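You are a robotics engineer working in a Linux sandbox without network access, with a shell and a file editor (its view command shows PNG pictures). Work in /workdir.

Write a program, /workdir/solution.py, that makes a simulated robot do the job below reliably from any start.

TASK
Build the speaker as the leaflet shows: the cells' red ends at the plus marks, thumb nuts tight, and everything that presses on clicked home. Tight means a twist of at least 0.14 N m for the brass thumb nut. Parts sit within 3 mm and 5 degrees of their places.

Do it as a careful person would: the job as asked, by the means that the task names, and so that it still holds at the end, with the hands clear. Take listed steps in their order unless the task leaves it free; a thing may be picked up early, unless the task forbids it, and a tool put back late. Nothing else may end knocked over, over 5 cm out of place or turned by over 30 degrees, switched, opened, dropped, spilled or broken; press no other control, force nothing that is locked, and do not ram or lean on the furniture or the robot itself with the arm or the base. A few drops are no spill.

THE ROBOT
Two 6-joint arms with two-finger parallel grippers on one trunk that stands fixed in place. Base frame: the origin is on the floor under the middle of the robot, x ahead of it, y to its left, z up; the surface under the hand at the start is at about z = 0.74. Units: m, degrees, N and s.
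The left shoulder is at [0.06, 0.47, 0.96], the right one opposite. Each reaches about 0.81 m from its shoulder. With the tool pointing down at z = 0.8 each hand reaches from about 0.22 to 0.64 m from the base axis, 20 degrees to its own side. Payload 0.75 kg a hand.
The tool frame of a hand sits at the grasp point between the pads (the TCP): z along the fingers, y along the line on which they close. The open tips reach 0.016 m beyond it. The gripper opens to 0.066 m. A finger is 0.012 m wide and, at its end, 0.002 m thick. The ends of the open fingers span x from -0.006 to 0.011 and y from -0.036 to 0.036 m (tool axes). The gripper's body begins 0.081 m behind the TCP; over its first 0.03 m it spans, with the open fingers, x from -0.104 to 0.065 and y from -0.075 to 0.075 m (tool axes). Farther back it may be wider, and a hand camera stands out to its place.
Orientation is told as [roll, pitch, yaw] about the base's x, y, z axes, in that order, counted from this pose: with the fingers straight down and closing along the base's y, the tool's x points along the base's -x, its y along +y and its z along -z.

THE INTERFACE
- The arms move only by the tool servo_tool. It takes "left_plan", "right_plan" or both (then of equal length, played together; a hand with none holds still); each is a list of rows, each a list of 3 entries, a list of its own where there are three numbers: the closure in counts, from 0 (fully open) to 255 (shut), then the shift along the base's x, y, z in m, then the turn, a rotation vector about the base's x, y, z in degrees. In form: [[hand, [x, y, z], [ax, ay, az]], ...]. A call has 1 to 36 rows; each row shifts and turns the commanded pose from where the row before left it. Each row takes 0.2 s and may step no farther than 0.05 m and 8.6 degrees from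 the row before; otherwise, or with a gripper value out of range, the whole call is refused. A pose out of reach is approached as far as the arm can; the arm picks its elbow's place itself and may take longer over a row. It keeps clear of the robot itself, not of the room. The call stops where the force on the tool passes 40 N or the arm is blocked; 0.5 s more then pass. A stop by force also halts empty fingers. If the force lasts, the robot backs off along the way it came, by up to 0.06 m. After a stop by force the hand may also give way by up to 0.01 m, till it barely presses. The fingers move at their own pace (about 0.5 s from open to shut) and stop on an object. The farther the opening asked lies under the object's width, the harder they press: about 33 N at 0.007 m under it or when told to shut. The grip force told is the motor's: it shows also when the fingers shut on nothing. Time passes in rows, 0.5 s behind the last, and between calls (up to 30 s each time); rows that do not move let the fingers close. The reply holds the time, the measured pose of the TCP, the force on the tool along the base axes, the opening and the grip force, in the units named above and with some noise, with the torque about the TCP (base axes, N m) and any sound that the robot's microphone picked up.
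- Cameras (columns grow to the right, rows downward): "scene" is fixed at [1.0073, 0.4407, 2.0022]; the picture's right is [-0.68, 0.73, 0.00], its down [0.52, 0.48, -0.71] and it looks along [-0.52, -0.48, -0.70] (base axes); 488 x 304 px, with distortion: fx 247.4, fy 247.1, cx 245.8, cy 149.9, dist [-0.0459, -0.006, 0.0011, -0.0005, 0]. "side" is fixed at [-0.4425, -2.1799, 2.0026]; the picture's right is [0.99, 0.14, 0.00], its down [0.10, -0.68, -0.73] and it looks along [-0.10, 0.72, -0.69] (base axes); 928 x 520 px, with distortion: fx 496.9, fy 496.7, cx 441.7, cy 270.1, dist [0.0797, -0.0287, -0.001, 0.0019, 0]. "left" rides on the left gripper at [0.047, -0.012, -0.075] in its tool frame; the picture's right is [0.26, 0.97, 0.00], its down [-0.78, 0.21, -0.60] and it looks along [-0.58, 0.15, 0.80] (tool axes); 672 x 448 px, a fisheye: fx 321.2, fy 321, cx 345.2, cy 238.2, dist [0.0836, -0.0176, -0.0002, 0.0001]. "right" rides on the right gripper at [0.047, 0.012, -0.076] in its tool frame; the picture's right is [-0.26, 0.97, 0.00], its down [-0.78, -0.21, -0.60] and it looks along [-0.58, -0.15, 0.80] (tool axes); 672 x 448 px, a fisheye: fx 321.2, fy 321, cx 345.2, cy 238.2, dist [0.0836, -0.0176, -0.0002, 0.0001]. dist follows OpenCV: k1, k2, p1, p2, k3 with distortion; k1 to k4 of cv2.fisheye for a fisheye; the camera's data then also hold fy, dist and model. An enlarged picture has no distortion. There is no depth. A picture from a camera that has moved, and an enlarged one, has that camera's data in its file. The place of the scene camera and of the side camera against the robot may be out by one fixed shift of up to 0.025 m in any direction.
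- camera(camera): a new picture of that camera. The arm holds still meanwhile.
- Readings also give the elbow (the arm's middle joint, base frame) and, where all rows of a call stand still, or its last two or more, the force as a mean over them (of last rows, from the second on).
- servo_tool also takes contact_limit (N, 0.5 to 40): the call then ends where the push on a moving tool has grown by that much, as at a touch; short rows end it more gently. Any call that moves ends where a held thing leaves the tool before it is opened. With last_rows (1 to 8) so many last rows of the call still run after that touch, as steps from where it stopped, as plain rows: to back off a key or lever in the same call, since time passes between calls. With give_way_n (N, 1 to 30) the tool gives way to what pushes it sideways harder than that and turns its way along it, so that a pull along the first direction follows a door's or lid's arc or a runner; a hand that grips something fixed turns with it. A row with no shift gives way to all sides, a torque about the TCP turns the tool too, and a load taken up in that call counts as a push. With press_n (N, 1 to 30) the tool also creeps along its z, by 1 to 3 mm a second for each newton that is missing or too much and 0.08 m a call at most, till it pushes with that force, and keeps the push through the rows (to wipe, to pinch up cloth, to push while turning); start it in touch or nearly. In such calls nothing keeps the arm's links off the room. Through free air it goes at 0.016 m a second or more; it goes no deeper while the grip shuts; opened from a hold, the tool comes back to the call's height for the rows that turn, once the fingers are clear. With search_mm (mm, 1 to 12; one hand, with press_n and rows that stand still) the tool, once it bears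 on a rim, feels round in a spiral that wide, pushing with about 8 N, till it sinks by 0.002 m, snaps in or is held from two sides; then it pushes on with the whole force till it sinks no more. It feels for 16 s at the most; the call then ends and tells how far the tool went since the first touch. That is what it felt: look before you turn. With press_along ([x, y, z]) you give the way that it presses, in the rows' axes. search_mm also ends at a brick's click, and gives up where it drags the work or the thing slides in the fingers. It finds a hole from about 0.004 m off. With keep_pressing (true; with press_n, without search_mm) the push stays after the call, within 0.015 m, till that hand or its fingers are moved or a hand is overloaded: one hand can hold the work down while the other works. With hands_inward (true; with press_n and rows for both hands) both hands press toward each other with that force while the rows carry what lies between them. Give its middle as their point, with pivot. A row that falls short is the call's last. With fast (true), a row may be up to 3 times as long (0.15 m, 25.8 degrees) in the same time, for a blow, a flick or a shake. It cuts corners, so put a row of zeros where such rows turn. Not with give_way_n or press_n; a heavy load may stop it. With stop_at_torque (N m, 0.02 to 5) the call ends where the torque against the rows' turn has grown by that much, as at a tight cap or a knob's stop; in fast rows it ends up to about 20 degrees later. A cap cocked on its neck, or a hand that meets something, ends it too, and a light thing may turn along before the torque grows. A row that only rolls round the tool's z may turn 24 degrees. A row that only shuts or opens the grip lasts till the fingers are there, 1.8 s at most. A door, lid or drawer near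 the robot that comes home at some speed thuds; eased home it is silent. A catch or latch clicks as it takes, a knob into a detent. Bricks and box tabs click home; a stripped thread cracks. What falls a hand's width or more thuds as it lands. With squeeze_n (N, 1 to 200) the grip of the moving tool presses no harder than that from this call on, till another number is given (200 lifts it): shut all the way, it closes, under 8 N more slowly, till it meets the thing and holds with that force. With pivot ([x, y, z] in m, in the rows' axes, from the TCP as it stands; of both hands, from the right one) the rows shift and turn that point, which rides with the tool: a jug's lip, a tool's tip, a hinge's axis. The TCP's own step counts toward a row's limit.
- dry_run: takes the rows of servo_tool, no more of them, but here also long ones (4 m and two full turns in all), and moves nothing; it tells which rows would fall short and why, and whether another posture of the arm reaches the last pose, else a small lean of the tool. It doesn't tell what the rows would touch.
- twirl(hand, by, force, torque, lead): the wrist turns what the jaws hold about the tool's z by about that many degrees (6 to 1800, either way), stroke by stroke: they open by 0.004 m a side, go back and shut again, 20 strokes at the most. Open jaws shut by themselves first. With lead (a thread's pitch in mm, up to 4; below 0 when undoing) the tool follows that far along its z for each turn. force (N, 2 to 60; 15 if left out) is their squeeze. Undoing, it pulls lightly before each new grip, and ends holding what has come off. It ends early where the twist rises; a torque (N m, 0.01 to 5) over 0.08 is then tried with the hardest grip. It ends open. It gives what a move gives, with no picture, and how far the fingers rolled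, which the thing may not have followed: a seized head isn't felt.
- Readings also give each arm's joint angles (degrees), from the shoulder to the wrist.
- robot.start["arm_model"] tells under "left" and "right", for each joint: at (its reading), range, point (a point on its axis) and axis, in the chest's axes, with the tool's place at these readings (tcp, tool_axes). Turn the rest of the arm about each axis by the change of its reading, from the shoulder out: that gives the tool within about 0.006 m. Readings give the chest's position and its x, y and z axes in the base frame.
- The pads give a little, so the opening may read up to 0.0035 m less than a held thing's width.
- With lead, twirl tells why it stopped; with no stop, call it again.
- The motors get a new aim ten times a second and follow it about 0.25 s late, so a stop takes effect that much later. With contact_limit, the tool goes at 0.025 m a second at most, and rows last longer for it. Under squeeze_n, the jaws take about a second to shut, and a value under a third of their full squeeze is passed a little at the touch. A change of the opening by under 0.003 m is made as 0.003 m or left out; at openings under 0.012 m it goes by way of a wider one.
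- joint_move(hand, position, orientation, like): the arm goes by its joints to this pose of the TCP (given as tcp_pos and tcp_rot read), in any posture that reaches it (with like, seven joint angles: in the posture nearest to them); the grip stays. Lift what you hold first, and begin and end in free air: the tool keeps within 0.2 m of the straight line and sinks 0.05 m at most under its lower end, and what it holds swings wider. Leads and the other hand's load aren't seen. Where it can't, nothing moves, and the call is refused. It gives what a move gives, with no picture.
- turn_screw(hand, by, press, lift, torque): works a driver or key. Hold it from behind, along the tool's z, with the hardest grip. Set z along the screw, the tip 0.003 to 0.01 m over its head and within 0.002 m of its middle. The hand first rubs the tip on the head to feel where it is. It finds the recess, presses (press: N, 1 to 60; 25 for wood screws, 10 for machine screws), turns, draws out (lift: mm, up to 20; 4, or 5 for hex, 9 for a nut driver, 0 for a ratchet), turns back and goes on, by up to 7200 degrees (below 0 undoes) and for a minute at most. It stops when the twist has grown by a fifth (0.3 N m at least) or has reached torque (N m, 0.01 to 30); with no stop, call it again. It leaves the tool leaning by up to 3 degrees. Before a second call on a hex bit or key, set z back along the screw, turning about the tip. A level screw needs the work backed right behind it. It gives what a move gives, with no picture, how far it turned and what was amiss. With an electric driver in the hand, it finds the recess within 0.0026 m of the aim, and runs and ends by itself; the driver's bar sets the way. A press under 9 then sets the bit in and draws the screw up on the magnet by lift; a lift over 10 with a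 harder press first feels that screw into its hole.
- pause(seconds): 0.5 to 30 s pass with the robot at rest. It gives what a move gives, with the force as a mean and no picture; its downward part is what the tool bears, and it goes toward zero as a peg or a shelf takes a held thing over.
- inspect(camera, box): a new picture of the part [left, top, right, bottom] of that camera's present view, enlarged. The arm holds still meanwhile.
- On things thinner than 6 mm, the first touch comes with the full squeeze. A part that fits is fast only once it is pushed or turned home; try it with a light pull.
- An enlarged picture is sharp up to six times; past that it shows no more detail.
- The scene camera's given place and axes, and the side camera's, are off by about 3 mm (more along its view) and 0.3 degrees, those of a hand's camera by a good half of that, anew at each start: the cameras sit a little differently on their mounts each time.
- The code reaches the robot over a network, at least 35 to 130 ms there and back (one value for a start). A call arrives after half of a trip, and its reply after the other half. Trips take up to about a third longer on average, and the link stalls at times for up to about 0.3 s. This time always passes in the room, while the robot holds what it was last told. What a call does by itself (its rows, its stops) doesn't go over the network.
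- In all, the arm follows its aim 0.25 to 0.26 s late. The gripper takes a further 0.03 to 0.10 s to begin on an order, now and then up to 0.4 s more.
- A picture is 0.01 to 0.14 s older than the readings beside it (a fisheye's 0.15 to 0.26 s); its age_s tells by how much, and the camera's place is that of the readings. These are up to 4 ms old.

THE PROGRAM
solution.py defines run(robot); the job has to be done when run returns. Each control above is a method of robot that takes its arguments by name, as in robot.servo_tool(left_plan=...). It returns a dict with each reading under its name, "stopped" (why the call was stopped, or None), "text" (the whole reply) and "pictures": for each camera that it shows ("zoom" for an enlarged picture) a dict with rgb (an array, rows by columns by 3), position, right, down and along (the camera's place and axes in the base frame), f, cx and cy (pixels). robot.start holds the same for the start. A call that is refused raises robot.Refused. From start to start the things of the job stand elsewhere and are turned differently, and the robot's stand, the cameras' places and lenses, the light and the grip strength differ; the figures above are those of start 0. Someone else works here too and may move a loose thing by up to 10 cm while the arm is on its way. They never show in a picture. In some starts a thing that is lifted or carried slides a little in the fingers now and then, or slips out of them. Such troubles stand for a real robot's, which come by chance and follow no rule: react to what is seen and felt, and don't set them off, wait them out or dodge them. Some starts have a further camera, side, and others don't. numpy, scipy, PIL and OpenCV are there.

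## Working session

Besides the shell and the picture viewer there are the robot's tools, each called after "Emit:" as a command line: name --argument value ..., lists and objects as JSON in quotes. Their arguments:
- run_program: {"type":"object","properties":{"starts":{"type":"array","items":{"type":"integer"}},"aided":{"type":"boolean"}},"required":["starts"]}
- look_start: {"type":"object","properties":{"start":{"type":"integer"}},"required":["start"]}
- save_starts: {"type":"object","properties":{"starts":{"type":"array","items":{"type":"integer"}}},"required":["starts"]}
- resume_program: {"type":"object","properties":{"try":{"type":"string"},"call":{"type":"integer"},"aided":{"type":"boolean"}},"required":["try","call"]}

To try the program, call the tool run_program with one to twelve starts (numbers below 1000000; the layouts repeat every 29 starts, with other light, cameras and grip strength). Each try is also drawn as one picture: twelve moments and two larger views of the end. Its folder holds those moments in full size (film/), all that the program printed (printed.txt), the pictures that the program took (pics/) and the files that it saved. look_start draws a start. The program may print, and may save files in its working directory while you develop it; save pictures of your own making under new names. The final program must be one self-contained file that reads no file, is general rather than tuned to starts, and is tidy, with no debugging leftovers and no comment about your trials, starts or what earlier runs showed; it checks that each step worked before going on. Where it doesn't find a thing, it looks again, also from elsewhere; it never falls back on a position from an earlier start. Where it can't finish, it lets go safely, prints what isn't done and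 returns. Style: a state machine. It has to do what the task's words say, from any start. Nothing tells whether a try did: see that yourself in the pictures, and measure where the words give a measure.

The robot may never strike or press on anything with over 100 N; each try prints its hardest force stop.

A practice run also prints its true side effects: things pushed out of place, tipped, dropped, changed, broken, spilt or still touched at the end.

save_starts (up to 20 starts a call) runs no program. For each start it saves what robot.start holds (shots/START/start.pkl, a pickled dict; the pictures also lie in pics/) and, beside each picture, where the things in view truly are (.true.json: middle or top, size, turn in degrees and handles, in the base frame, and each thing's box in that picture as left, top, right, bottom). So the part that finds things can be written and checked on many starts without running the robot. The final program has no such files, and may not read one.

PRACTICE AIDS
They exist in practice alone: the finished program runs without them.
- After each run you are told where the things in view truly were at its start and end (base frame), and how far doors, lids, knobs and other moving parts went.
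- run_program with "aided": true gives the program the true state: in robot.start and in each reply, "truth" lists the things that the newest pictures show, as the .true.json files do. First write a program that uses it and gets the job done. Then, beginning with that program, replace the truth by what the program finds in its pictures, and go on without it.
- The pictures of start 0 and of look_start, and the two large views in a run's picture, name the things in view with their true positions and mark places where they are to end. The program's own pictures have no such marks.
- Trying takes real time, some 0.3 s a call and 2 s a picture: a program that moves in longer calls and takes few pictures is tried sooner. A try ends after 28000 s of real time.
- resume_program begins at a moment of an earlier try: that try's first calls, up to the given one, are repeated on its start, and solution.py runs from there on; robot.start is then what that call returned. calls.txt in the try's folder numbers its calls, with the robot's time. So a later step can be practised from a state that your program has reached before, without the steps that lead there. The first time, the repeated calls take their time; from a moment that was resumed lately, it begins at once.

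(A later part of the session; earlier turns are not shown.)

```bash
cd /workdir; cat src/a_geom.py src/c_arm.py
```

```text
"""Builds the loudspeaker kit with two arms, guided by the hand cameras."""
import cv2
import numpy as np
from scipy.optimize import least_squares
from scipy.spatial import ConvexHull
from scipy.spatial.transform import Rotation

MM = 0.001
DEG = np.pi / 180
UP = np.array([0.0, 0.0, 1.0])
TOOL_DOWN = np.diag([-1.0, 1.0, -1.0])


class Trouble(Exception):
    """A step did not work out."""


# ---------------------------------------------------------------- poses

def unit(v):
    v = np.asarray(v, float)
    return v / np.maximum(np.linalg.norm(v, axis=-1, keepdims=True), 1e-12)


def turn(vector):
    return cv2.Rodrigues(np.asarray(vector, float).reshape(3, 1))[0]


def turn_of(matrix):
    return Rotation.from_matrix(matrix[:3, :3]).as_rotvec()


def about_z(angle):
    return turn(UP * angle)


def frame(rotation=None, origin=(0, 0, 0)):
    pose = np.eye(4)
    if rotation is not None:
        pose[:3, :3] = rotation
    pose[:3, 3] = origin
    return pose


def shift(x=0.0, y=0.0, z=0.0):
    return frame(None, (x, y, z))


def inverse(pose):
    return frame(pose[:3, :3].T, -pose[:3, :3].T @ pose[:3, 3])


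def carry(pose, points):
    return np.asarray(points, float) @ pose[:3, :3].T + pose[:3, 3]


def nudge(pose, step):
    """Turns (first three) a pose about its origin and shifts it (last three), in the outer axes."""
    return frame(turn(step[:3]) @ pose[:3, :3], pose[:3, 3] + step[3:])


def gap(pose, other):
    """The step that nudges other onto pose."""
    return np.r_[turn_of(pose[:3, :3] @ other[:3, :3].T), pose[:3, 3] - other[:3, 3]]


def yaw_of(pose):
    return np.arctan2(pose[1, 0] - pose[0, 1], pose[0, 0] + pose[1, 1])


def levelled(pose):
    return frame(about_z(yaw_of(pose)), pose[:3, 3])


def wrap(angle):
    return (angle + np.pi) % (2 * np.pi) - np.pi


def skew(v):
    return np.array([[0, -v[2], v[1]], [v[2], 0, -v[0]], [-v[1], v[0], 0]])


# ---------------------------------------------------------------- arms

OPEN_WIDTH = 0.066
TRAVEL_Z = TABLE_Z + 0.135
PLAY = np.array([0.15, 0.66, 0.25, 0.15, 0.14, 0.06]) * DEG
STIFFNESS = np.array([65.0, 245, 290, 40, 75, 10])
TOUCH_FORCE = 8.0
TURNING_JOINTS = [0, 1, 3, 4, 5, 6]
BENDING_JOINTS = [1, 2, 4]
SOUNDS = ("snap", "click", "thud", "crack")


def tool_pose(point, heading, lean=0.0):
    """Fingers down, closing across the heading, and leaning so that they point along it."""
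    return frame(about_z(heading) @ turn((0, -lean, 0)) @ TOOL_DOWN, point)


def heading_of(poses):
    return np.arctan2(-poses[..., 1, 0] - poses[..., 0, 1], poses[..., 1, 1] - poses[..., 0, 0])


def camera_pose(picture):
    axes = np.array([picture["right"], picture["down"], picture["along"]], float).T
    return frame(Rotation.from_matrix(axes).as_matrix(), picture["position"])


class Arm:
    """One arm. Poses are true ones: the joint readings plus the errors that its camera has shown them to have."""

    def __init__(self, robot, side):
        self.robot, self.side = robot, side
        model, chest = robot.start["arm_model"][side], np.round(robot.start["chest position"], 3)
        self.model_angles = np.array(model["at"])[TURNING_JOINTS] * DEG
        self.axes = unit(np.array(model["axis"])[TURNING_JOINTS])
        self.pivots = np.array(model["point"])[TURNING_JOINTS] + chest
        self.model_tool = frame(Rotation.from_matrix(np.array(model["tool_axes"]).T).as_matrix(), model["tcp"] + chest)
        self.shoulder, elbow, wrist = self.pivots[BENDING_JOINTS]
        self.upper_arm, self.forearm = np.linalg.norm(elbow - self.shoulder), np.linalg.norm(wrist - elbow)
        self.hand_length = np.linalg.norm(self.model_tool[:3, 3] - wrist)
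        self.errors = np.zeros(9)
        self.slack, self.excess = np.zeros(6), np.zeros(6)
        self.closure = 0
        self.heard = set()
        self.partner = None
        self.take(robot.start)

    def forward(self, angles):
        """The tool's pose at these joint angles, and how it turns and shifts with each."""
        link, axes, pivots = np.eye(4), [], []
        for axis, pivot, angle in zip(self.axes, self.pivots, angles - self.model_angles):
            axes.append(link[:3, :3] @ axis)
            pivots.append(carry(link, pivot))
            rotation = turn(axis * angle)
            link = link @ frame(rotation, pivot - rotation @ pivot)
        pose, axes = link @ self.model_tool, np.array(axes)
        return pose, np.vstack([axes.T, np.cross(axes, pose[:3, 3] - np.array(pivots)).T])

    def solve(self, pose, angles=None):
        """Joint angles for a pose, elbow up."""
        if angles is None:
            bearing = self.bearing(self.wrist_of(pose))
            senses = np.sign(self.axes[:, 2])
            angles = np.array([senses[0] * bearing, 0.4, 1.4, 0.0, 1.3, senses[5] * wrap(heading_of(pose) - bearing)])
        for _ in range(40):
            reached, jacobian = self.forward(angles)
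            step = np.linalg.solve(jacobian.T @ jacobian + 1e-6 * np.eye(6), jacobian.T @ gap(pose, reached))
            angles = angles + step * min(1.0, 0.3 / max(np.abs(step).max(), 1e-9))
            angles[2] = max(angles[2], 4 * DEG)
            if np.abs(step).max() < 1e-6:
                break
        return angles

    def amiss(self, angles, errors=None):
        """True minus read joint angles: an offset each, and a droop that grows with the tool's leverage."""
        errors = self.errors if errors is None else errors
        droop = np.zeros(6)
        droop[BENDING_JOINTS] = -errors[6:] * self.forward(angles)[1][5, BENDING_JOINTS]
        return errors[:6] + droop

    def wrist_of(self, poses):
        return poses[..., :3, 3] - self.hand_length * poses[..., :3, 2]

    def bearing(self, points):
        return np.arctan2(points[..., 1] - self.shoulder[1], points[..., 0] - self.shoulder[0])

    def spare_reach(self, poses):
        return self.upper_arm + self.forearm - np.linalg.norm(self.wrist_of(poses) - self.shoulder, axis=-1)

    def strain(self, poses):
        """0 for easy poses, 1 and more for those that are too far, too near, or too straight or twisted at the wrist."""
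        wrist = self.wrist_of(poses)
        out = wrist - self.shoulder
        distance, bearing = np.linalg.norm(out, axis=-1), self.bearing(wrist)
        cosine = (self.forearm ** 2 + distance ** 2 - self.upper_arm ** 2) / (2 * self.forearm * distance)
        slope = np.arcsin(out[..., 2] / distance) - np.arccos(np.clip(cosine, -1, 1))
        forearm = np.stack([np.cos(slope) * np.cos(bearing), np.cos(slope) * np.sin(bearing), np.sin(slope)], -1)
        bend = np.arccos(np.clip((forearm * poses[..., :3, 2]).sum(-1), -1, 1)) / DEG
        twist = np.abs(wrap(heading_of(poses) - bearing)) / DEG
        terms = [(0.035 - self.spare_reach(poses)) / 0.027, (32 - bend) / 14, (bend - 100) / 18, (twist - 100) / 50,
                 (0.25 - np.hypot(out[..., 0], out[..., 1])) / 0.07]
        return np.maximum(np.max(terms, axis=0), 0)

    def take(self, reply):
        self.reply = reply
        rotation = Rotation.from_euler("xyz", reply[self.side + "_tcp_rot"], degrees=True).as_matrix()
        read = frame(rotation @ TOOL_DOWN, reply[self.side + "_tcp_pos"])
        angles = np.array(reply[self.side + "_joint angles"])[TURNING_JOINTS] * DEG
        pose, jacobian = self.forward(angles)
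        weight = np.array([1, 1, 1, 400, 400, 400.0])
        self.joints = angles + np.linalg.solve(jacobian.T @ (jacobian * weight[:, None]) + np.eye(6),
                                               jacobian.T @ (weight * gap(read, pose)))
        self.opening = reply[self.side + "_opening"]
        self.lift = reply[self.side + "_force"][2]
        self.heard |= {sound for sound in SOUNDS if sound in reply["text"].lower()}

    @property
    def pose(self):
        return self.forward(self.joints + self.amiss(self.joints))[0]

    def send(self, steps, rests, **options):
        """Plays these steps (turn, shift) and some still rows; tells whether nothing stopped them."""
        rows = [[self.closure, step[3:].tolist(), (step[:3] / DEG).tolist()] for step in [*steps, *np.zeros((rests, 6))]]
        for first in range(0, len(rows), 36):
            self.take(self.robot.servo_tool(**{self.side + "_plan": rows[first:first + 36]}, **options))
            self.partner.take(self.reply)
            if self.reply["stopped"]:
                return False
        return True

    def steps_between(self, start, end, pace):
        """Steps from one set of joint angles to another, with the wrist going straight."""
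        first, last = self.forward(start)[0], self.forward(end)[0]
        fewest = int(max(np.linalg.norm(last[:3, 3] - first[:3, 3]) / pace, np.abs(end - start)[3:].max() / (12 * DEG))) + 1
        for count in range(fewest, 4 * fewest + 30):
            poses = [first]
            for share in np.arange(1, count + 1) / count:
                rotation = self.forward(start + share * (end - start))[0][:3, :3]
                wrist = (1 - share) * self.wrist_of(first) + share * self.wrist_of(last)
                poses.append(frame(rotation, wrist + self.hand_length * rotation[:, 2]))
            steps = np.array([gap(b, a) for a, b in zip(poses, poses[1:])])
            if np.linalg.norm(steps[:, :3], axis=1).max() < 8 * DEG and np.linalg.norm(steps[:, 3:], axis=1).max() < 0.045:
                return steps
        raise Trouble("no smooth way to a pose")

    def move(self, *goals, pace=0.035, rests=1, **options):
        """Moves through poses. Each joint is sent past its place by the play that its friction leaves."""
        before = self.joints
        start = aim = before + self.slack
        steps, place = [], before
        for goal in goals:
            wanted = self.solve(goal)
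            wanted = wanted - self.amiss(wanted - self.amiss(wanted))
            way = np.clip((wanted - place) / (0.08 * DEG), -1, 1)
            steps += list(self.steps_between(aim, wanted + way * PLAY, pace))
            aim, place = wanted + way * PLAY, wanted
        free = self.send(steps, rests, **options)
        moved = (np.abs(self.joints - before) > 0.1 * DEG) & (np.abs(aim - start) > 0.1 * DEG)
        self.slack = np.clip(aim - self.joints, -PLAY, PLAY) if free else np.zeros(6)
        self.slack += 0.6 * moved * free * (np.sign(way) * PLAY - self.slack)
        self.excess = (aim - self.joints - self.slack) * free
        return free

    def miss(self, goal):
        """How far the tool is from a pose, in m and in radians."""
        step = gap(goal, self.pose)
        return np.linalg.norm(step[3:]), np.linalg.norm(step[:3])

    def within_reach(self, pose):
        out = self.wrist_of(pose) - self.shoulder
        return shift(*-unit(out * (1, 1, 0)) * 1.1 * max(0.0, 0.012 - self.spare_reach(pose))) @ pose

    def travel(self, goal, rests=3):
        """Goes up, over and down to a pose."""
        here = self.pose
        way = []
        if np.linalg.norm((goal - here)[:2, 3]) > 0.03 or self.miss(goal)[1] > 12 * DEG:
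            way = [self.within_reach(shift(z=TRAVEL_Z - pose[2, 3]) @ pose) for pose in (here, goal) if pose[2, 3] < TRAVEL_Z - 0.005]
        if goal[2, 3] < TRAVEL_Z - 0.005 and way:
            self.require(self.move(*way, rests=0), way[-1], 0.03)
            way = []
        self.require(self.move(*way, goal, rests=rests), goal, 0.03)
        if self.miss(goal)[0] > 0.012:
            self.require(self.move(goal, rests=rests), goal, 0.012)

    def require(self, free, goal, tolerance):
        if not free:
            raise Trouble(f"the {self.side} arm was stopped: {self.reply['stopped']}")
        if self.miss(goal)[0] > tolerance:
            raise Trouble(f"the {self.side} arm falls short of a pose")

    def glide(self, goal, stride=0.004):
        """Goes straight down to a pose in short strides, each making good the error of the last, unless something
        holds it up. It tells how much of the way is left."""
        load, idle = np.zeros(6), 0
        for _ in range(int(abs(self.pose[2, 3] - goal[2, 3]) / stride) + 8):
            left = self.pose[2, 3] - goal[2, 3]
            if left < 0.5 * MM:
                break
            if not self.move(shift(z=left - stride if left > 1.3 * stride else 0.0) @ goal):
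                return left
            idle = idle + 1 if left - (self.pose[2, 3] - goal[2, 3]) < 0.7 * MM else 0
            load = load * (idle > 0) + self.excess
            if self.lift > TOUCH_FORCE or idle == 3:
                self.slack += load
                break
        return self.pose[2, 3] - goal[2, 3]

    def settle(self, goal, tolerance, tries=5):
        """Corrects the tool's place sideways till it is within the tolerance."""
        for _ in range(tries):
            step = gap(goal, self.pose)
            if np.hypot(*step[3:5]) < tolerance and np.linalg.norm(step[:3]) < 1.0 * DEG:
                return True
            level = min(self.pose[2, 3] - 0.3 * MM, goal[2, 3] + 1 * MM)
            self.require(self.move(shift(z=max(level - goal[2, 3], -2 * MM)) @ goal), goal, np.inf)
        return False

    def set_opening(self, width):
        self.closure = int(np.clip(round(255 * (1 - width / OPEN_WIDTH)), 0, 255))
        self.send([], 4)

    def bear_down(self, force, step=np.zeros(6), rests=2):
        """Sends the soft joints so far past their places that the tool pushes straight down with this force,
        as it makes a step (turn, shift). A force of 0 takes all load off."""
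        jacobian = self.forward(self.joints)[1]
        lead = -force * jacobian[5] / STIFFNESS
        aim = self.joints + lead + np.clip(2 * lead, -PLAY, PLAY) + np.linalg.solve(jacobian, step)
        free = self.send(self.steps_between(self.joints + self.slack, aim, 0.006), rests)
        self.slack = (aim - self.joints) * free
        return free
```

```bash
cd /workdir; cat src/b1_shape.py src/b2_kit.py
```

```text
# ---------------------------------------------------------------- shapes

def ring_points(radius, z, count, x=0.0, y=0.0):
    angles = (np.arange(count) + 0.5) * 2 * np.pi / count
    return np.c_[x + radius * np.cos(angles), y + radius * np.sin(angles), np.full(count, z)]


def box_corners(low, high):
    return np.array([(x, y, z) for x in (low[0], high[0]) for y in (low[1], high[1]) for z in (low[2], high[2])], float)


def stroke(start, end, count):
    """Edge samples (place and direction) along a line."""
    start, end = np.array(start, float), np.array(end, float)
    shares = (np.arange(count)[:, None] + 1) / (count + 1)
    return np.c_[start + shares * (end - start), np.tile(unit(end - start), (count, 1))]


class Shape:
    """What a rigid thing looks like: its edges, the convex blocks that hide what is behind them, and spots of
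    known colour. It is described in mm and answers in m."""

    def __init__(self, name, low, high, round_about=None):
        self.name, self.round_about = name, round_about
        self.corners = box_corners(low, high) * MM
        self.middle = self.corners.mean(0)
        self.size = np.ptp(self.corners, axis=0)
        self.lines, self.top_lines, self.lathes, self.blocks, self.hulls, self.spots = [], [], [], [], [], []

    def mark(self, samples, top=True):
        self.lines.append(samples)
        if top:
            self.top_lines.append(samples)

    def outline(self, corners, z, spacing=4.0, top=True):
        for a, b in zip(corners, np.roll(corners, -1, axis=0)):
            self.mark(stroke((*a, z), (*b, z), max(1, int(np.linalg.norm(np.subtract(b, a)) / spacing))), top)

    def rectangle(self, x, y, z, half_x, half_y, spacing=4.0, top=True):
        self.outline(np.array([(-1, -1), (1, -1), (1, 1), (-1, 1)]) * (half_x, half_y) + (x, y), z, spacing, top)

    def circle(self, x, y, z, radius, count, top=True):
        spokes = ring_points(1, 0, count)
        self.mark(np.c_[spokes * radius + (x, y, z), np.cross(UP, spokes)], top)

    def block(self, points):
        self.hulls.append(np.array(points, float) * MM)
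        planes = ConvexHull(np.array(points, float)).equations
        planes = planes[np.unique(planes.round(4), axis=0, return_index=True)[1]]
        self.blocks.append(np.c_[planes[:, :3], (planes[:, 3] + 0.12) * MM])

    def box(self, x, y, half_x, half_y, bottom, top, spacing=None):
        self.block(box_corners((x - half_x, y - half_y, bottom), (x + half_x, y + half_y, top)))
        if spacing:
            self.rectangle(x, y, top, half_x, half_y, spacing)

    def lathe(self, profile, x=0.0, y=0.0, count=24, rotation=np.eye(3)):
        """A turned solid, from the bottom up, as (radius, height, whether a crease shows there)."""
        place = frame(rotation, (x, y, 0))
        self.lathes.append((np.array(profile, float), place, count))
        for (r0, z0, _), (r1, z1, _) in zip(profile, profile[1:]):
            if z1 - z0 > 0.5:
                self.block(carry(place, np.r_[ring_points(r0, z0, 12), ring_points(r1, z1, 12)]))

    def colour(self, tone, points):
        self.spots += [(np.array(point, float) * MM, tone) for point in points]

    def edges(self, eye):
        """The edges that would show from this place of the shape's frame, if nothing hid them."""
        found = list(self.lines)
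        for profile, place, count in self.lathes:
            samples = self.lathe_edges(profile, carry(inverse(place), eye / MM), count)
            found.append(np.c_[carry(place, samples[:, :3]), samples[:, 3:] @ place[:3, :3].T])
        return np.vstack(found) * (MM, MM, MM, 1, 1, 1) if found else np.zeros((0, 6))

    @staticmethod
    def lathe_edges(profile, eye, count):
        spokes = ring_points(1, 0, count)
        closed = np.r_[[(0, profile[0, 1])], profile[:, :2], [(0, profile[-1, 1])]]
        runs = np.diff(closed, axis=0)
        facing = runs[:, 1:] * (spokes @ eye - closed[:-1, :1]) - runs[:, :1] * (eye[2] - closed[:-1, 1:]) > 0
        found = []
        for k, (radius, z, crease) in enumerate(profile):
            shows = facing[k] | facing[k + 1] if crease else facing[k] ^ facing[k + 1]
            found.append(np.c_[spokes * radius + UP * z, np.cross(UP, spokes)][shows])
        for (r0, z0, _), (r1, z1, _) in zip(profile, profile[1:]):
            if z1 - z0 > 2:
                cosine = (r0 + (r1 - r0) / (z1 - z0) * (eye[2] - z0)) / max(np.hypot(eye[0], eye[1]), 1e-6)
                for side in (-1, 1) if abs(cosine) < 0.95 else ():
                    spoke = about_z(np.arctan2(eye[1], eye[0]) + side * np.arccos(cosine))[:, 0]
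                    steps = int(np.clip((z1 - z0) * count / (9 * max(r0, r1)), 1, 16))
                    found.append(stroke(spoke * r0 + UP * z0, spoke * r1 + UP * z1, steps))
        return np.vstack(found)

    def hides(self, eye, points):
        """Which of these points of its frame lie behind or inside the shape, seen from the eye."""
        hidden = np.zeros(len(points), bool)
        for planes in self.blocks:
            at_eye = planes[:, :3] @ eye + planes[:, 3]
            slope = (points - eye) @ planes[:, :3].T
            crossing = -at_eye / np.where(np.abs(slope) < 1e-12, 1e-12, slope)
            enters = np.where(slope < 0, crossing, 0).max(1)
            leaves = np.where(slope >= 0, crossing, 1).min(1)
            hidden |= enters < np.minimum(leaves, 1)
        return hidden


# ---------------------------------------------------------------- the kit (mm; x along the speaker, y toward the knob)

TABLE_Z = 0.74
TRAY_Z = TABLE_Z + 4 * MM
WALL_TOP, BOARD_SEAT, PANEL_SEAT = 44.1, 30.5, 45.9
PANEL_TOP = PANEL_SEAT + 4
STEM_SHOULDER = BOARD_SEAT + 20
STUD_PLACES = [(x, y) for x in (-117, 117) for y in (-41, 41)]
STUD_PROFILE = [(2.9, PANEL_SEAT, 0), (2.9, 59.0, 0), (1.95, 60.2, 1)]
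STEM_PROFILE = [(4.95, 2.4, 1), (4.95, 20.0, 1), (2.7, 20.0, 0), (2.7, 24.5, 0), (1.4, 26.9, 1)]
SHAFT_PROFILE = [(4.2, 13.2, 1), (4.2, 20.0, 1), (2.7, 20.0, 0), (2.7, 24.5, 0), (1.4, 26.9, 1)]


def turned_shape(name, profile, circles=(), colours=(), count=32):
    """An upright turned part. Circles are (radius, height) on its top, the first being its rim."""
    radius = max(r for r, _, _ in profile)
    shape = Shape(name, (-radius, -radius, profile[0][1]), (radius, radius, profile[-1][1]), round_about=2)
    shape.lathe(profile, count=count)
    for k, (r, z) in enumerate(circles):
        shape.circle(0, 0, z, r, count if k == 0 else count // 2)
    del shape.lines[:1]
    for tone, r, z in colours:
        shape.colour(tone, ring_points(r, z + 0.2, 6))
    return shape


def add_pins(shape):
    for x in (-42, 42):
        shape.lathe([(2.05, BOARD_SEAT, 0), (2.05, 35.6, 0), (0.8, 38.4, 1)], x, 22, 8)


def shell_shape():
    shape = Shape("shell", (-130, -55, 0), (130, 55, 60))
    shape.box(0, 0, 130, 55, 0, 5.5)
    shape.rectangle(0, 0, WALL_TOP, 130, 55, 6)
    shape.rectangle(0, 0, 2, 130, 55, 8, top=False)
    a, b = 6.75, 1.7
    plus = np.array([(a, -b), (a, b), (b, b), (b, a), (-b, a), (-b, b), (-a, b), (-a, -b), (-b, -b), (-b, -a), (b, -a), (b, -b)])
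    for side in (-1, 1):
        shape.box(side * 128.75, 0, 1.25, 55, 0, WALL_TOP)
        shape.box(0, side * 53.75, 130, 1.25, 0, WALL_TOP)
        shape.mark(stroke((side * 127.5, -30, WALL_TOP), (side * 127.5, 30, WALL_TOP), 4), top=False)
        shape.mark(stroke((-100, side * 52.5, WALL_TOP), (100, side * 52.5, WALL_TOP), 10), top=False)
        row = side * 17.55
        shape.outline(plus + (side * 54, row), 5.7)
        shape.rectangle(-side * 54, row, 5.7, a, b)
        shape.box(0, row, 25, 4.9, 5, 9.2, 7)
        shape.colour("red", [(side * 54 + dx, row, 6) for dx in (-3, 0, 3)])
        for end in (-1, 1):
            for y in (6.4, 28.6):
                shape.box(end * 21, side * y, 3, 1.45, 5, 18.9, 6)
            shape.box(end * 34.5, row, 1, 5, 5, 23.1, 4)
            shape.lathe([(3.8, 6, 0), (3.8, BOARD_SEAT, 1)], end * 42, side * 22, 8)
    for x, y in STUD_PLACES:
        shape.lathe([(7.5, 6, 0), (7.5, PANEL_SEAT, 1)], x, y, 10)
        shape.lathe(STUD_PROFILE, x, y, 10)
    add_pins(shape)
    shape.colour("dark", [(x, y, 45) for x in (-100, -50, 0, 50, 100) for y in (-49, 49)] + [(x, 0, 45) for x in (-122, 122)])
    return shape


def pins_shape():
    shape = Shape("pins", (-46, 18, BOARD_SEAT), (46, 26, 39))
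    add_pins(shape)
    return shape


def panel_shape():
    shape = Shape("front panel", (-130, -55, 0), (130, 55, 4))
    shape.box(0, 0, 130, 55, 0, 4, 6)
    shape.rectangle(0, 0, 0, 130, 55, 6, top=False)
    for x, y in STUD_PLACES:
        shape.circle(x, y, 4, 3.6, 12)
    for side in (-1, 1):
        shape.circle(side * 114, 0, 4, 8, 24)
        shape.circle(side * 68, 0, 4, 23.5, 40)
    for x in (-24, 0, 24):
        shape.circle(x, -20, 4, 6.2, 10)
        for y in (-37.85, -31.25):
            shape.mark(stroke((x - 8, y, 4), (x + 8, y, 4), 4))
    shape.circle(0, 16, 4, 6.2, 10)
    shape.colour("green", [(x, -34.5, 4.2) for x in (-29, -24, -19)])
    shape.colour("orange", [(x, -34.5, 4.2) for x in (19, 24, 29)])
    shape.colour("grey", [(x, y, 4.2) for x in (-95, 95) for y in (-42, 42)] + [(0, 42, 4.2)])
    return shape


def board_shape():
    shape = Shape("amplifier board", (-48, -30, 0), (48, 30, 27))
    shape.box(0, 0, 48, 30, 0, 2.4, 4)
    shape.rectangle(0, 0, 0, 48, 30, 10, top=False)
    for x in (-42, 42):
        shape.circle(x, 22, 2.4, 2.65, 10)
    for x in (-24, 0, 24):
        shape.lathe(STEM_PROFILE, x, -20, 8)
    shape.box(0, 16, 7.85, 7.85, 2.4, 13.2, 4)
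    shape.rectangle(0, 16, 2.4, 7.85, 7.85, 5, top=False)
    shape.lathe(SHAFT_PROFILE, 0, 16, 8)
    for y in (-2, 10):
        shape.lathe([(3.85, 2.4, 0), (3.85, 10.8, 1)], 29, y, 10)
    shape.box(-29, 1, 6.9, 6.9, 2.4, 4.6, 4)
    shape.colour("green", [(x, y, 2.6) for x, y in ((-42, -12), (-42, 10), (-25, 22), (25, 24), (42, 8), (42, -22), (-12, -4), (12, -4))])
    shape.colour("blue", [(x, 16 + y, 13.4) for x in (-6, 6) for y in (-6, 6)])
    return shape


def cell_shape():
    shape = Shape("cell", (-32.5, -9, -9), (32.5, 9, 9), round_about=0)
    shape.lathe([(9, -32.5, 1), (9, 19.5, 1), (9, 32.3, 1)], count=28, rotation=turn((0, np.pi / 2, 0)))
    shape.top_lines += [stroke((x, -6, 7.5), (x, 6, 7.5), 6) for x in (-32.5, 19.5, 32.3)]
    shape.colour("red", [(x, y, 8.4) for x in (23, 28) for y in (-4, 4)])
    shape.colour("blue", [(x, y, 8.4) for x in (-28, -8, 14) for y in (-4, 4)])
    return shape


def tray_shape():
    shape = Shape("tray", (-150, -135, 0), (150, 135, 10))
    shape.rectangle(0, 0, 10, 148, 133, 10)
    return shape


def fingers_shape(opening):
    """Both fingers, in the tool's frame."""
    shape = Shape("fingers", (-10, -42, -10), (13, 42, 17))
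    for side in (-1, 1):
        def place(points):
            return (np.array(points, float) + (0, opening / MM / 2, 0)) * (1, side, 1)
        shape.block(place([(x, y, 16.4) for x in (-1.8, 8.7) for y in (0, 1.5)] + [(x, y, -32) for x in (-21, 19) for y in (0, 23.5)]))
        shape.block(place(box_corners((-30, 0, -62), (25, 33, -40))))
        shape.mark(stroke(*place([(8.7, 0, 16.4), (-1.84, 0, 16.4)]), 8))
        shape.mark(stroke(*place([(-1.84, 0.17, 16.4), (-11.7, 3.03, -10.4)]), 12))
        shape.mark(stroke(*place([(8.7, 0.62, 16.4), (14.22, 12.22, -10.4)]), 12))
    return shape


def cap_shape(name, tone):
    return turned_shape(name, [(7.5, 0, 1), (7.5, 12.7, 0), (6.8, 14.1, 1)], [(7.2, 13.6)], [(tone, 4.5, 14.1)])


def peg_shape(name, profile, lift):
    """What stands out of the panel of a stud, stem or shaft, from the panel's top."""
    profile = [(r, max(z + lift - PANEL_TOP, 0.0), crease) for r, z, crease in profile]
    return turned_shape(name, profile, [profile[-1][:2]], count=20)


SHELL, PINS, TRAY = shell_shape(), pins_shape(), tray_shape()
STUD = peg_shape("stud", STUD_PROFILE, 0)
STEM = peg_shape("stem", STEM_PROFILE, BOARD_SEAT)
SHAFT = peg_shape("shaft", SHAFT_PROFILE, BOARD_SEAT)


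class Part:
    """A kind of part and how it is held: the width between the pads, the spot (x, y) between them, how low the
    fingertips go, and the headings of the hand. entry is its way from the first touch to its seat, rest how high it
    lies in its tray."""

    def __init__(self, shape, width, tips, entry, spot=(0, 0), headings=(0,), clicks=True, rest=0):
        self.shape, self.name, self.clicks = shape, shape.name, clicks
        self.width, self.entry, self.rest = width * MM, entry * MM, TRAY_Z + rest * MM
        self.spot, self.headings = np.array([*spot, tips]) * MM, np.array(headings) * DEG
        self.round = shape.round_about == 2


CELL = Part(cell_shape(), 18, -4.5, 13, headings=(0, 180), rest=9)
BOARD = Part(board_shape(), 15.7, 4.5, 8.2, (0, 16), (0, 90, 180, 270), rest=9)
PANEL = Part(panel_shape(), 39.2, -2, 14, (-110.4, 0), (90, 270), clicks=False, rest=14)
NUT = Part(turned_shape("thumb nut", [(7, 0, 0), (7, 3, 0), (10.8, 3, 1), (10.8, 13, 1)], [(10.8, 13), (3.3, 13)],
                        [("yellow", 7.5, 13)]), 21.5, 2.5, 10, clicks=False)
DRIVER = Part(turned_shape("driver", [(14.8, 0, 1), (14.8, 10.5, 1), (22.5, 26, 0), (26, 26, 1), (26, 39, 1)],
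                           [(26, 39), (23, 39)], [("dark", 15, 39)], 40), 52, 27.5, 26)
GRILLE = Part(turned_shape("grille", [(29.6, 0, 1), (29.6, 15.9, 1)], [(29.6, 15.9), (26.35, 15.9)],
                           [("red", 28, 15.9)], 48), 59.2, 4, 13)
TWEETER = Part(turned_shape("tweeter", [(7.1, 0, 1), (7.1, 8.3, 0), (10.5, 8.3, 1), (10.5, 18.5, 0), (9.7, 19.5, 0)],
                            [(10.3, 19), (7, 19.5)], [("dark", 8.7, 19.5)]), 21, 10, 8.3)
KNOB = Part(turned_shape("volume knob", [(11.5, 0, 1), (11.5, 16.8, 1), (10.7, 17.9, 1)], [(11.1, 17.4)],
                         [("grey", 7, 17.9)]), 23, 5, 7)
GREEN_CAP = Part(cap_shape("green cap", "green"), 15, 4, 7)
WHITE_CAP = Part(cap_shape("white cap", "pale"), 15, 4, 7)
ORANGE_CAP = Part(cap_shape("orange cap", "orange"), 15, 4, 7)


class Step:
    """A part and its seat in the shell's frame; peg is the shape on the panel that it slips over."""

    def __init__(self, part, x, y, z, yaw=0.0, peg=None):
        self.part, self.peg = part, peg
        self.seat = frame(about_z(yaw * DEG), np.array([x, y, z]) * MM)
        self.done, self.tries = False, 0


def leaflet():
    return ([Step(CELL, 0, 17.5, 19), Step(CELL, 0, -17.5, 19, 180), Step(BOARD, 0, 0, BOARD_SEAT), Step(PANEL, 0, 0, PANEL_SEAT)]
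            + [Step(NUT, x, y, PANEL_TOP, peg=STUD) for x, y in STUD_PLACES]
            + [Step(DRIVER, x, 0, PANEL_TOP - 26) for x in (-68, 68)]
            + [Step(GRILLE, x, 0, PANEL_TOP) for x in (-68, 68)]
            + [Step(TWEETER, x, 0, PANEL_TOP - 8.3) for x in (-114, 114)]
            + [Step(KNOB, 0, 16, STEM_SHOULDER, peg=SHAFT)]
            + [Step(cap, x, -20, STEM_SHOULDER, peg=STEM) for cap, x in ((GREEN_CAP, -24), (WHITE_CAP, 0), (ORANGE_CAP, 24))])
```

```bash
cd /workdir; cat src/d_view.py src/e_eye.py
```

```text
# ---------------------------------------------------------------- pictures

TONES = {
    "red": lambda hue, sat, light: ((hue < 14) | (hue > 335)) & (sat > 0.33),
    "orange": lambda hue, sat, light: (hue > 12) & (hue < 42) & (sat > 0.5),
    "yellow": lambda hue, sat, light: (hue > 28) & (hue < 62) & (sat > 0.5),
    "green": lambda hue, sat, light: (hue > 85) & (hue < 175) & (sat > 0.22),
    "blue": lambda hue, sat, light: (hue > 192) & (hue < 245) & (sat > 0.36),
    "dark": lambda hue, sat, light: (light < 0.62) & ((sat < 0.4) | (light < 0.25)),
    "grey": lambda hue, sat, light: (light > 0.2) & (sat < 0.33),
    "pale": lambda hue, sat, light: (light > 0.55) & (sat < 0.38),
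}


class Sighting:
    """A shape's pose as fitted to a picture, with the share of its edges that show and that agree."""

    def __init__(self, pose, agreement=0.0, shown=0.0, tone=0.0, spread=np.full(6, np.inf)):
        self.pose, self.agreement, self.shown, self.tone, self.spread = pose, agreement, shown, tone, spread

    @property
    def score(self):
        return self.agreement * min(1.0, self.tone + 0.3) * min(1.0, self.shown / 0.3)


class View:
    """An enlarged picture with its camera's pose and the things (shape, pose) that stand in the way."""

    def __init__(self, picture, camera, covers=()):
        self.camera, self.covers = camera, list(covers)
        self.focal, self.centre = picture["f"], np.array([picture["cx"], picture["cy"]])
        self.rgb = np.ascontiguousarray(picture["rgb"])
        self.image = cv2.GaussianBlur(255 * (self.rgb.astype(np.float32) / 255) ** 0.8, (0, 0), 1.0)
        self.size = np.array(self.rgb.shape[1::-1])
        rise = np.linalg.norm(self.image[:, 1:] - self.image[:, :-1], axis=2)
        self.faintest = max(1.5, 3.0 * float(np.median(rise)))
        self.masks = {}

    def project(self, points):
        local = (points - self.camera[:3, 3]) @ self.camera[:3, :3]
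        return local[..., :2] / np.maximum(local[..., 2:], 1e-3) * self.focal + self.centre

    def pixel_size(self, point):
        return max((point - self.camera[:3, 3]) @ self.camera[:3, 2], 0.03) / self.focal

    def inside(self, pixels):
        return ((pixels > 4) & (pixels < self.size - 5)).all(-1)

    def shows(self, points, others=()):
        seen = self.inside(self.project(points))
        for shape, pose in (*self.covers, *others):
            back = inverse(pose)
            seen[seen] = ~shape.hides(carry(back, self.camera[:3, 3]), carry(back, points[seen]))
        return seen

    def edges_of(self, shape, pose, others=()):
        """The shape's edge samples in plain sight, and their share of those that it does not hide itself (of 150,
        where it has more)."""
        eye = carry(inverse(pose), self.camera[:3, 3])
        edges = shape.edges(eye)
        edges = edges[~shape.hides(eye, edges[:, :3])]
        seen = self.shows(carry(pose, edges[:, :3]), others)
        return edges[seen], seen.sum() / np.clip(len(seen), 1, 150)

    def mask(self, tone):
        if tone not in self.masks:
            hue, sat, value = cv2.split(cv2.cvtColor(cv2.GaussianBlur(self.rgb, (0, 0), 1.5).astype(np.float32) / 255,
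                                                     cv2.COLOR_RGB2HSV))
            self.masks[tone] = TONES[tone](hue, sat, value / np.percentile(value, 75))
        return self.masks[tone]

    def sample(self, field, pixels):
        index = np.clip(np.round(pixels), 0, self.size - 1).astype(int)
        return field[index[..., 1], index[..., 0]]

    def tone_agreement(self, shape, pose, others=()):
        if not shape.spots:
            return 1.0
        points = carry(pose, [point for point, _ in shape.spots])
        seen = self.shows(points, (*others, (shape, pose)))
        hits = np.array([self.sample(self.mask(tone), pixel) for (_, tone), pixel in zip(shape.spots, self.project(points))])
        return hits[seen].mean() if seen.any() else 0.7

    def probe(self, pose, edges, span):
        """For each edge sample: how far across it the picture has an edge, how strong that is, and how the sample
        moves across with a nudge of the pose."""
        points = carry(pose, edges[:, :3])
        pixels = self.project(points)
        along = unit(self.project(points + 1e-4 * edges[:, 3:] @ pose[:3, :3].T) - pixels)
        across = along[:, ::-1] * (1, -1)
        steps = np.arange(-span - 1.5, span + 1.51, 0.5)
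        profile = 0
        for aside in (-3, -1, 1, 3):
            grid = (pixels[:, None] + steps[:, None] * across[:, None] + aside * along[:, None]).astype(np.float32)
            profile += cv2.remap(self.image, grid[..., 0], grid[..., 1], cv2.INTER_LINEAR, borderMode=cv2.BORDER_REPLICATE) / 4
        rise = np.linalg.norm(profile[:, 4:] - profile[:, :-4], axis=2)
        steps, middle = steps[3:-3], rise[:, 1:-1]
        peaks = (middle >= rise[:, :-2]) & (middle > rise[:, 2:]) & (middle > self.faintest)
        appeal = peaks * np.minimum(middle, 8 * self.faintest) * np.exp(-0.5 * (steps / (0.6 * span)) ** 2)
        best, rows = appeal.argmax(1), np.arange(len(edges))
        before, peak, after = (rise[rows, best + k] for k in range(3))
        offset = steps[best] + 0.25 * (before - after) / np.minimum(before - 2 * peak + after, -1e-6)
        strength = (appeal.max(1) > 0) * np.minimum(peak / (2.5 * self.faintest), 1) * self.inside(pixels)
        local = (points - self.camera[:3, 3]) @ self.camera[:3, :3]
        slope = self.focal / local[:, 2:] * np.c_[across, -(across * local[:, :2]).sum(1) / local[:, 2]] @ self.camera[:3, :3].T
        return np.where(strength > 0, offset, 0), strength, np.c_[np.cross(points - pose[:3, 3], slope), slope]

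    def fit(self, shape, guess, leeway, reach=3 * MM, others=(), start=None):
        """Moves the shape till its edges lie on the picture's. leeway is how far (turns, shifts; or their
        covariance) it may plausibly be from the guess, reach how far off the edges are sought at first."""
        prior = np.linalg.inv(np.diag(np.square(leeway)) if np.ndim(leeway) == 1 else leeway)
        pose = guess if start is None else start
        pixel = self.pixel_size(carry(pose, shape.middle))
        finest = max(2.0, 0.45 * MM / pixel)
        for k, span in enumerate(np.geomspace(np.clip(reach / pixel, finest, 40), finest, 9)):
            if k % 4 == 0:
                edges, shown = self.edges_of(shape, pose, others)
                if len(edges) < 8:
                    return Sighting(pose)
            offset, strength, jacobian = self.probe(pose, edges, span)
            step, astray = np.zeros(6), gap(guess, pose)
            noise = max(span / 3, 1.0) ** 2 * max(1.0, len(edges) / 40)
            for _ in range(4):
                weight = strength / (1 + ((offset - jacobian @ step) / (span / 2.5)) ** 2) ** 2 / noise
                information = jacobian.T @ (jacobian * weight[:, None]) + prior
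                step = np.linalg.solve(information, jacobian.T @ (weight * offset) + prior @ astray)
            pose = nudge(pose, step)
        offset, strength, _ = self.probe(pose, edges, 1.5 * finest)
        agreement = np.mean(strength * (np.abs(offset) < 0.7 * finest))
        return Sighting(pose, agreement, shown, self.tone_agreement(shape, pose, others),
                        np.sqrt(np.diag(np.linalg.inv(information))))

    def edge_field(self, blur):
        """How clearly edges run at each pixel, with the direction as a doubled angle."""
        image = cv2.GaussianBlur(self.image, (0, 0), max(0.5, blur / 3))
        gx, gy = cv2.Sobel(image, -1, 1, 0) / 8, cv2.Sobel(image, -1, 0, 1) / 8
        field = np.dstack([(gx * gx - gy * gy).sum(2), 2 * (gx * gy).sum(2)])
        field /= np.linalg.norm(field, axis=2, keepdims=True) + (2.5 * self.faintest / max(1, blur / 2)) ** 2
        return cv2.GaussianBlur(field, (0, 0), max(0.5, blur / 2))

    def seek(self, shape, around, extent, turns=(0.0,), pitch=2 * MM, count=5, others=()):
        """Likely poses of a shape within an extent (x, y) of a pose, turned about the vertical by one of the turns."""
        xs, ys = (np.arange(-half, half + 1e-9, pitch) for half in extent)
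        places = (np.array(np.meshgrid(xs, ys, [0.0])).reshape(3, -1).T + around[:3, 3]).astype(np.float32)
        places = places[self.inside(self.project(places + around[:3, :3] @ shape.middle))]
        if not len(places):
            return []
        rotations = [about_z(angle) @ around[:3, :3] for angle in turns]
        known = self.open_sky(others)
        tones = np.ones((len(rotations), len(places)), np.float32)
        if shape.spots:
            tones[:] = 0
            fields = {tone: np.where(known, self.mask(tone), np.float32(0.5)) for tone in {t for _, t in shape.spots}}
            for row, rotation in zip(tones, rotations):
                for point, tone in shape.spots:
                    row += self.sample(fields[tone], self.project(places + rotation @ point)) / len(shape.spots)
        floor = max(0.6 * tones.max(), np.sort(tones, axis=None)[-min(tones.size, 40000)])
        field = self.edge_field(pitch / self.pixel_size(places.mean(0))) * known[..., None]
        lines = np.vstack(shape.top_lines)
        lines = lines[np.linspace(0, len(lines) - 1, min(len(lines), 90)).astype(int)]
        ranked = []
        for row, rotation in zip(tones, rotations):
            kept = places[row >= floor]
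            if len(kept):
                points = kept[:, None] + lines[:, :3] @ rotation.T * MM
                pixels = self.project(points)
                along = unit(self.project(points + lines[:, 3:] @ rotation.T * 1e-4) - pixels)
                seen = self.sample(field, pixels)
                match = (seen[..., 0] * (along[..., 1] ** 2 - along[..., 0] ** 2) - seen[..., 1] * 2 * along.prod(-1)).mean(1)
                score = (match + 0.1) * row[row >= floor] ** 2
                ranked += [(score[k], frame(rotation, kept[k])) for k in np.argsort(-score)[:400]]
        chosen = []
        for _, pose in sorted(ranked, key=lambda entry: -entry[0])[:3000]:
            if all(np.abs(carry(pose, shape.corners) - carry(other, shape.corners)).max() > 3.5 * pitch for other in chosen):
                chosen.append(pose)
                if len(chosen) == count:
                    break
        return chosen

    def open_sky(self, others=()):
        """The pixels that no cover hides, without the picture's border."""
        known = np.zeros(self.rgb.shape[:2], np.uint8)
        known[2:-2, 2:-2] = 1
        for shape, pose in (*self.covers, *others):
            for points in shape.hulls:
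                pixels = np.clip(self.project(carry(pose, points)), -2e4, 2e4).astype(np.int32)
                cv2.fillConvexPoly(known, cv2.convexHull(pixels), 0)
        return known > 0


# ---------------------------------------------------------------- looking

def leeway(tilt, yaw, across, up):
    """Standard deviations, from degrees and mm."""
    return np.array([tilt * DEG, tilt * DEG, yaw * DEG, across * MM, across * MM, up * MM])


def covariance(shape, pose, spread, pivot=None):
    """The spread, which may be given for a pivot's place and axes, with no freedom to spin for a round shape."""
    to_world = np.eye(6)
    if pivot is not None:
        to_world = np.kron(np.eye(2), pivot[:3, :3])
        to_world[3:, :3] = skew(pivot[:3, 3] - pose[:3, 3]) @ pivot[:3, :3]
    matrix = to_world @ np.diag(np.square(spread)) @ to_world.T
    if shape.round_about is not None:
        axis = np.r_[pose[:3, shape.round_about], 0, 0, 0]
        matrix = np.linalg.inv(np.linalg.inv(matrix) + 1e8 * np.outer(axis, axis))
    return matrix


def around(point, half_x, half_y, half_z=0.0):
    return box_corners((-half_x, -half_y, -half_z), (half_x, half_y, half_z)) + point


def pinpoint(view, shape, guess, spread, others=(), pivot=None, good=0.85):
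    """Fits a shape near a guess; where the fit is poor, it tries other depths and the likely places round about."""
    prior = covariance(shape, guess, spread, pivot)

    def better(start, reach):
        return max(best, view.fit(shape, guess, prior, reach, others, start), key=lambda seen: seen.score)

    best = view.fit(shape, guess, prior, min(spread[3], 4 * MM), others)
    if best.score < good - 0.1:
        extent = 2.5 * spread[3]
        pitch = max(extent / 12, 0.6 * MM)
        count = 0 if shape.round_about == 2 else min(int(2.5 * spread[2] * shape.size[0] / (3 * pitch)), 6)
        turns = np.linspace(-2.5, 2.5, 2 * count + 1) * spread[2] * min(count, 1)
        for start in view.seek(shape, guess, (extent, extent), turns, pitch, 4, others):
            best = better(start, 2.5 * pitch)
    if 0.3 < best.score < good:
        ray = unit(view.camera[:3, 3] - (guess if pivot is None else pivot)[:3, 3])
        for start in [shift(*way * depth * spread[5]) @ best.pose for way in (ray, UP) for depth in (1.2, -1.2)]:
            best = better(start, 2 * MM)
        best = better(best.pose, 3 * MM)
    return best


def discover(view, shape, centre, extent, turns, count=4):
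    """The best fits of a level shape anywhere in a region, seen by a camera whose own pose is known only roughly."""
    found = []
    for guess in view.seek(shape, frame(None, centre), extent, turns, 4 * MM, count):
        prior = covariance(shape, guess, leeway(3.5, 6, 12, 14))
        best = view.fit(shape, guess, prior, 9 * MM)
        for step in np.array([(4, 0, 0), (-4, 0, 0), (0, 4, 0), (0, -4, 0), (0, 0, 12), (0, 0, -12)]) if len(found) < 2 else ():
            if best.score < 0.8:
                ray = unit(view.camera[:3, 3] - guess[:3, 3])
                start = nudge(guess, np.r_[step[:2] * DEG, 0, ray * step[2] * MM])
                best = max(best, view.fit(shape, guess, prior, 7 * MM, start=start), key=lambda seen: seen.score)
        found.append(best)
    return sorted(found, key=lambda seen: -seen.score)


class Eye:
    """An arm's camera. It learns its own mount and the arm's joint errors from what it sees."""

    def __init__(self, arm):
        self.arm = arm
        picture = arm.robot.start["pictures"][arm.side]
        self.lens = np.array([[picture["f"], 0, picture["cx"]], [0, picture["fy"], picture["cy"]], [0, 0, 1]])
        self.distortion = np.array(picture["dist"], float)
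        self.size = np.array(picture["rgb"].shape[1::-1])
        self.given_mount = inverse(arm.forward(arm.joints)[0]) @ camera_pose(picture)
        self.mount = self.given_mount.copy()
        self.mount_turn = np.zeros(3)
        self.landmarks = []

    def look(self, points, covers=()):
        """An enlarged picture that takes in these points."""
        arm = self.arm
        local = carry(inverse(arm.pose @ self.mount), points)
        rays = local[:, :2] / np.maximum(local[:, 2:], 0.01)
        rays = np.clip(rays, (-1.25, -1.05), (1.25, 0.7))
        middle, half = (rays.max(0) + rays.min(0)) / 2, np.maximum(np.ptp(rays, axis=0) / 2, 0.16)
        sides = middle + half * np.array([(-1, 0), (1, 0), (0, -1), (0, 1)])
        pixels = cv2.fisheye.distortPoints(sides[None], self.lens, self.distortion)[0]
        low = np.clip(pixels.min(0), 0, self.size - 60)
        high = np.clip(pixels.max(0), low + 50, self.size)
        picture = arm.robot.inspect(camera=arm.side, box=[int(v) for v in (*low, *high)])["pictures"]["zoom"]
        arm.joints = arm.solve(camera_pose(picture) @ inverse(self.given_mount), arm.joints)
        return View(picture, arm.pose @ self.mount, [(fingers_shape(arm.opening), arm.pose), *covers])

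    def lookout(self, target, distance, swing=0.0, lean=0.0):
        """A pose from which the camera has the target at about this distance, clear of the fingers."""
        arm, target = self.arm, np.asarray(target, float)
        poses = []
        for extra in np.array([0, 5, -5, 10, -10, 15, 20, -20, 25, 30, 35, 40]) * DEG:
            for share in (1.0, 0.5, 0.0):
                pose = tool_pose((0, 0, 0), arm.bearing(target) + share * swing, lean + extra)
                sight = pose[:3, :3] @ turn((0, -6 * DEG, 0)) @ UP
                pose[:3, 3] = target - distance * sight - pose[:3, :3] @ self.mount[:3, 3]
                pose[2, 3] = max(pose[2, 3], TRAVEL_Z - 0.025)
                poses.append(pose)
        strain = arm.strain(np.array(poses))
        return poses[int(np.argmin(np.maximum(strain, 0.5)))]

    def learn_mount(self):
        """Finds the camera's true place on the hand from the open fingers."""
        shape = fingers_shape(self.arm.opening)
        view = self.look(carry(self.arm.pose, shape.corners))
        view.covers, tool = [], self.arm.pose
        shape.blocks = []
        seen = view.fit(shape, tool, leeway(0.02, 0.02, 2.5, 2.5), 4 * MM)
        if seen.agreement > 0.6:
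            self.mount[:3, 3] -= (inverse(tool) @ seen.pose)[:3, 3]
        return seen.agreement > 0.6

    def note(self, name, seen, level, round_shape=False):
        """Keeps the sighting of a level thing that stands still at a known height, to calibrate by."""
        noise = np.hypot(seen.spread, leeway(0.2, 0.15, 0.6, 0.6))
        noise[2] = np.inf if round_shape else noise[2]
        self.landmarks.append((name, self.arm.joints, inverse(self.arm.pose @ self.mount) @ seen.pose, level, noise))

    def calibrate(self):
        """Fits the joint errors and the mount's turn to all landmarks; gives where these now are."""
        arm = self.arm
        names = list(dict.fromkeys(mark[0] for mark in self.landmarks))
        unturned = frame(turn(-self.mount_turn) @ self.mount[:3, :3], self.mount[:3, 3])
        expected = np.r_[np.full(6, 2.0), np.full(3, 3.0), np.full(3, 0.25)] * DEG

        def sightings(values):
            mount = nudge(unturned, np.r_[values[9:], 0, 0, 0])
            return [arm.forward(joints + arm.amiss(joints, values[:9]))[0] @ mount @ local for _, joints, local, _, _ in self.landmarks]

        def places(poses):
            found = {}
            for name in names:
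                own = [(pose, mark[3]) for pose, mark in zip(poses, self.landmarks) if mark[0] == name]
                yaw = np.angle(sum(np.exp(1j * yaw_of(pose)) for pose, _ in own))
                found[name] = frame(about_z(yaw), (*np.mean([pose[:2, 3] for pose, _ in own], axis=0), own[0][1]))
            return found

        def residuals(values):
            values = np.r_[arm.errors[0], values[1:]]
            poses = sightings(values)
            found = places(poses)
            misfits = np.concatenate([gap(pose, found[mark[0]]) / mark[4] for pose, mark in zip(poses, self.landmarks)])
            return np.r_[misfits / (1 + (misfits / 3) ** 2) ** 0.25, values / expected]

        values = least_squares(residuals, np.r_[arm.errors, self.mount_turn], x_scale=DEG, max_nfev=8).x
        values[0] = arm.errors[0]
        arm.errors, self.mount_turn = values[:9], values[9:]
        self.mount = nudge(unturned, np.r_[self.mount_turn, 0, 0, 0])
        return places(sightings(values))
```

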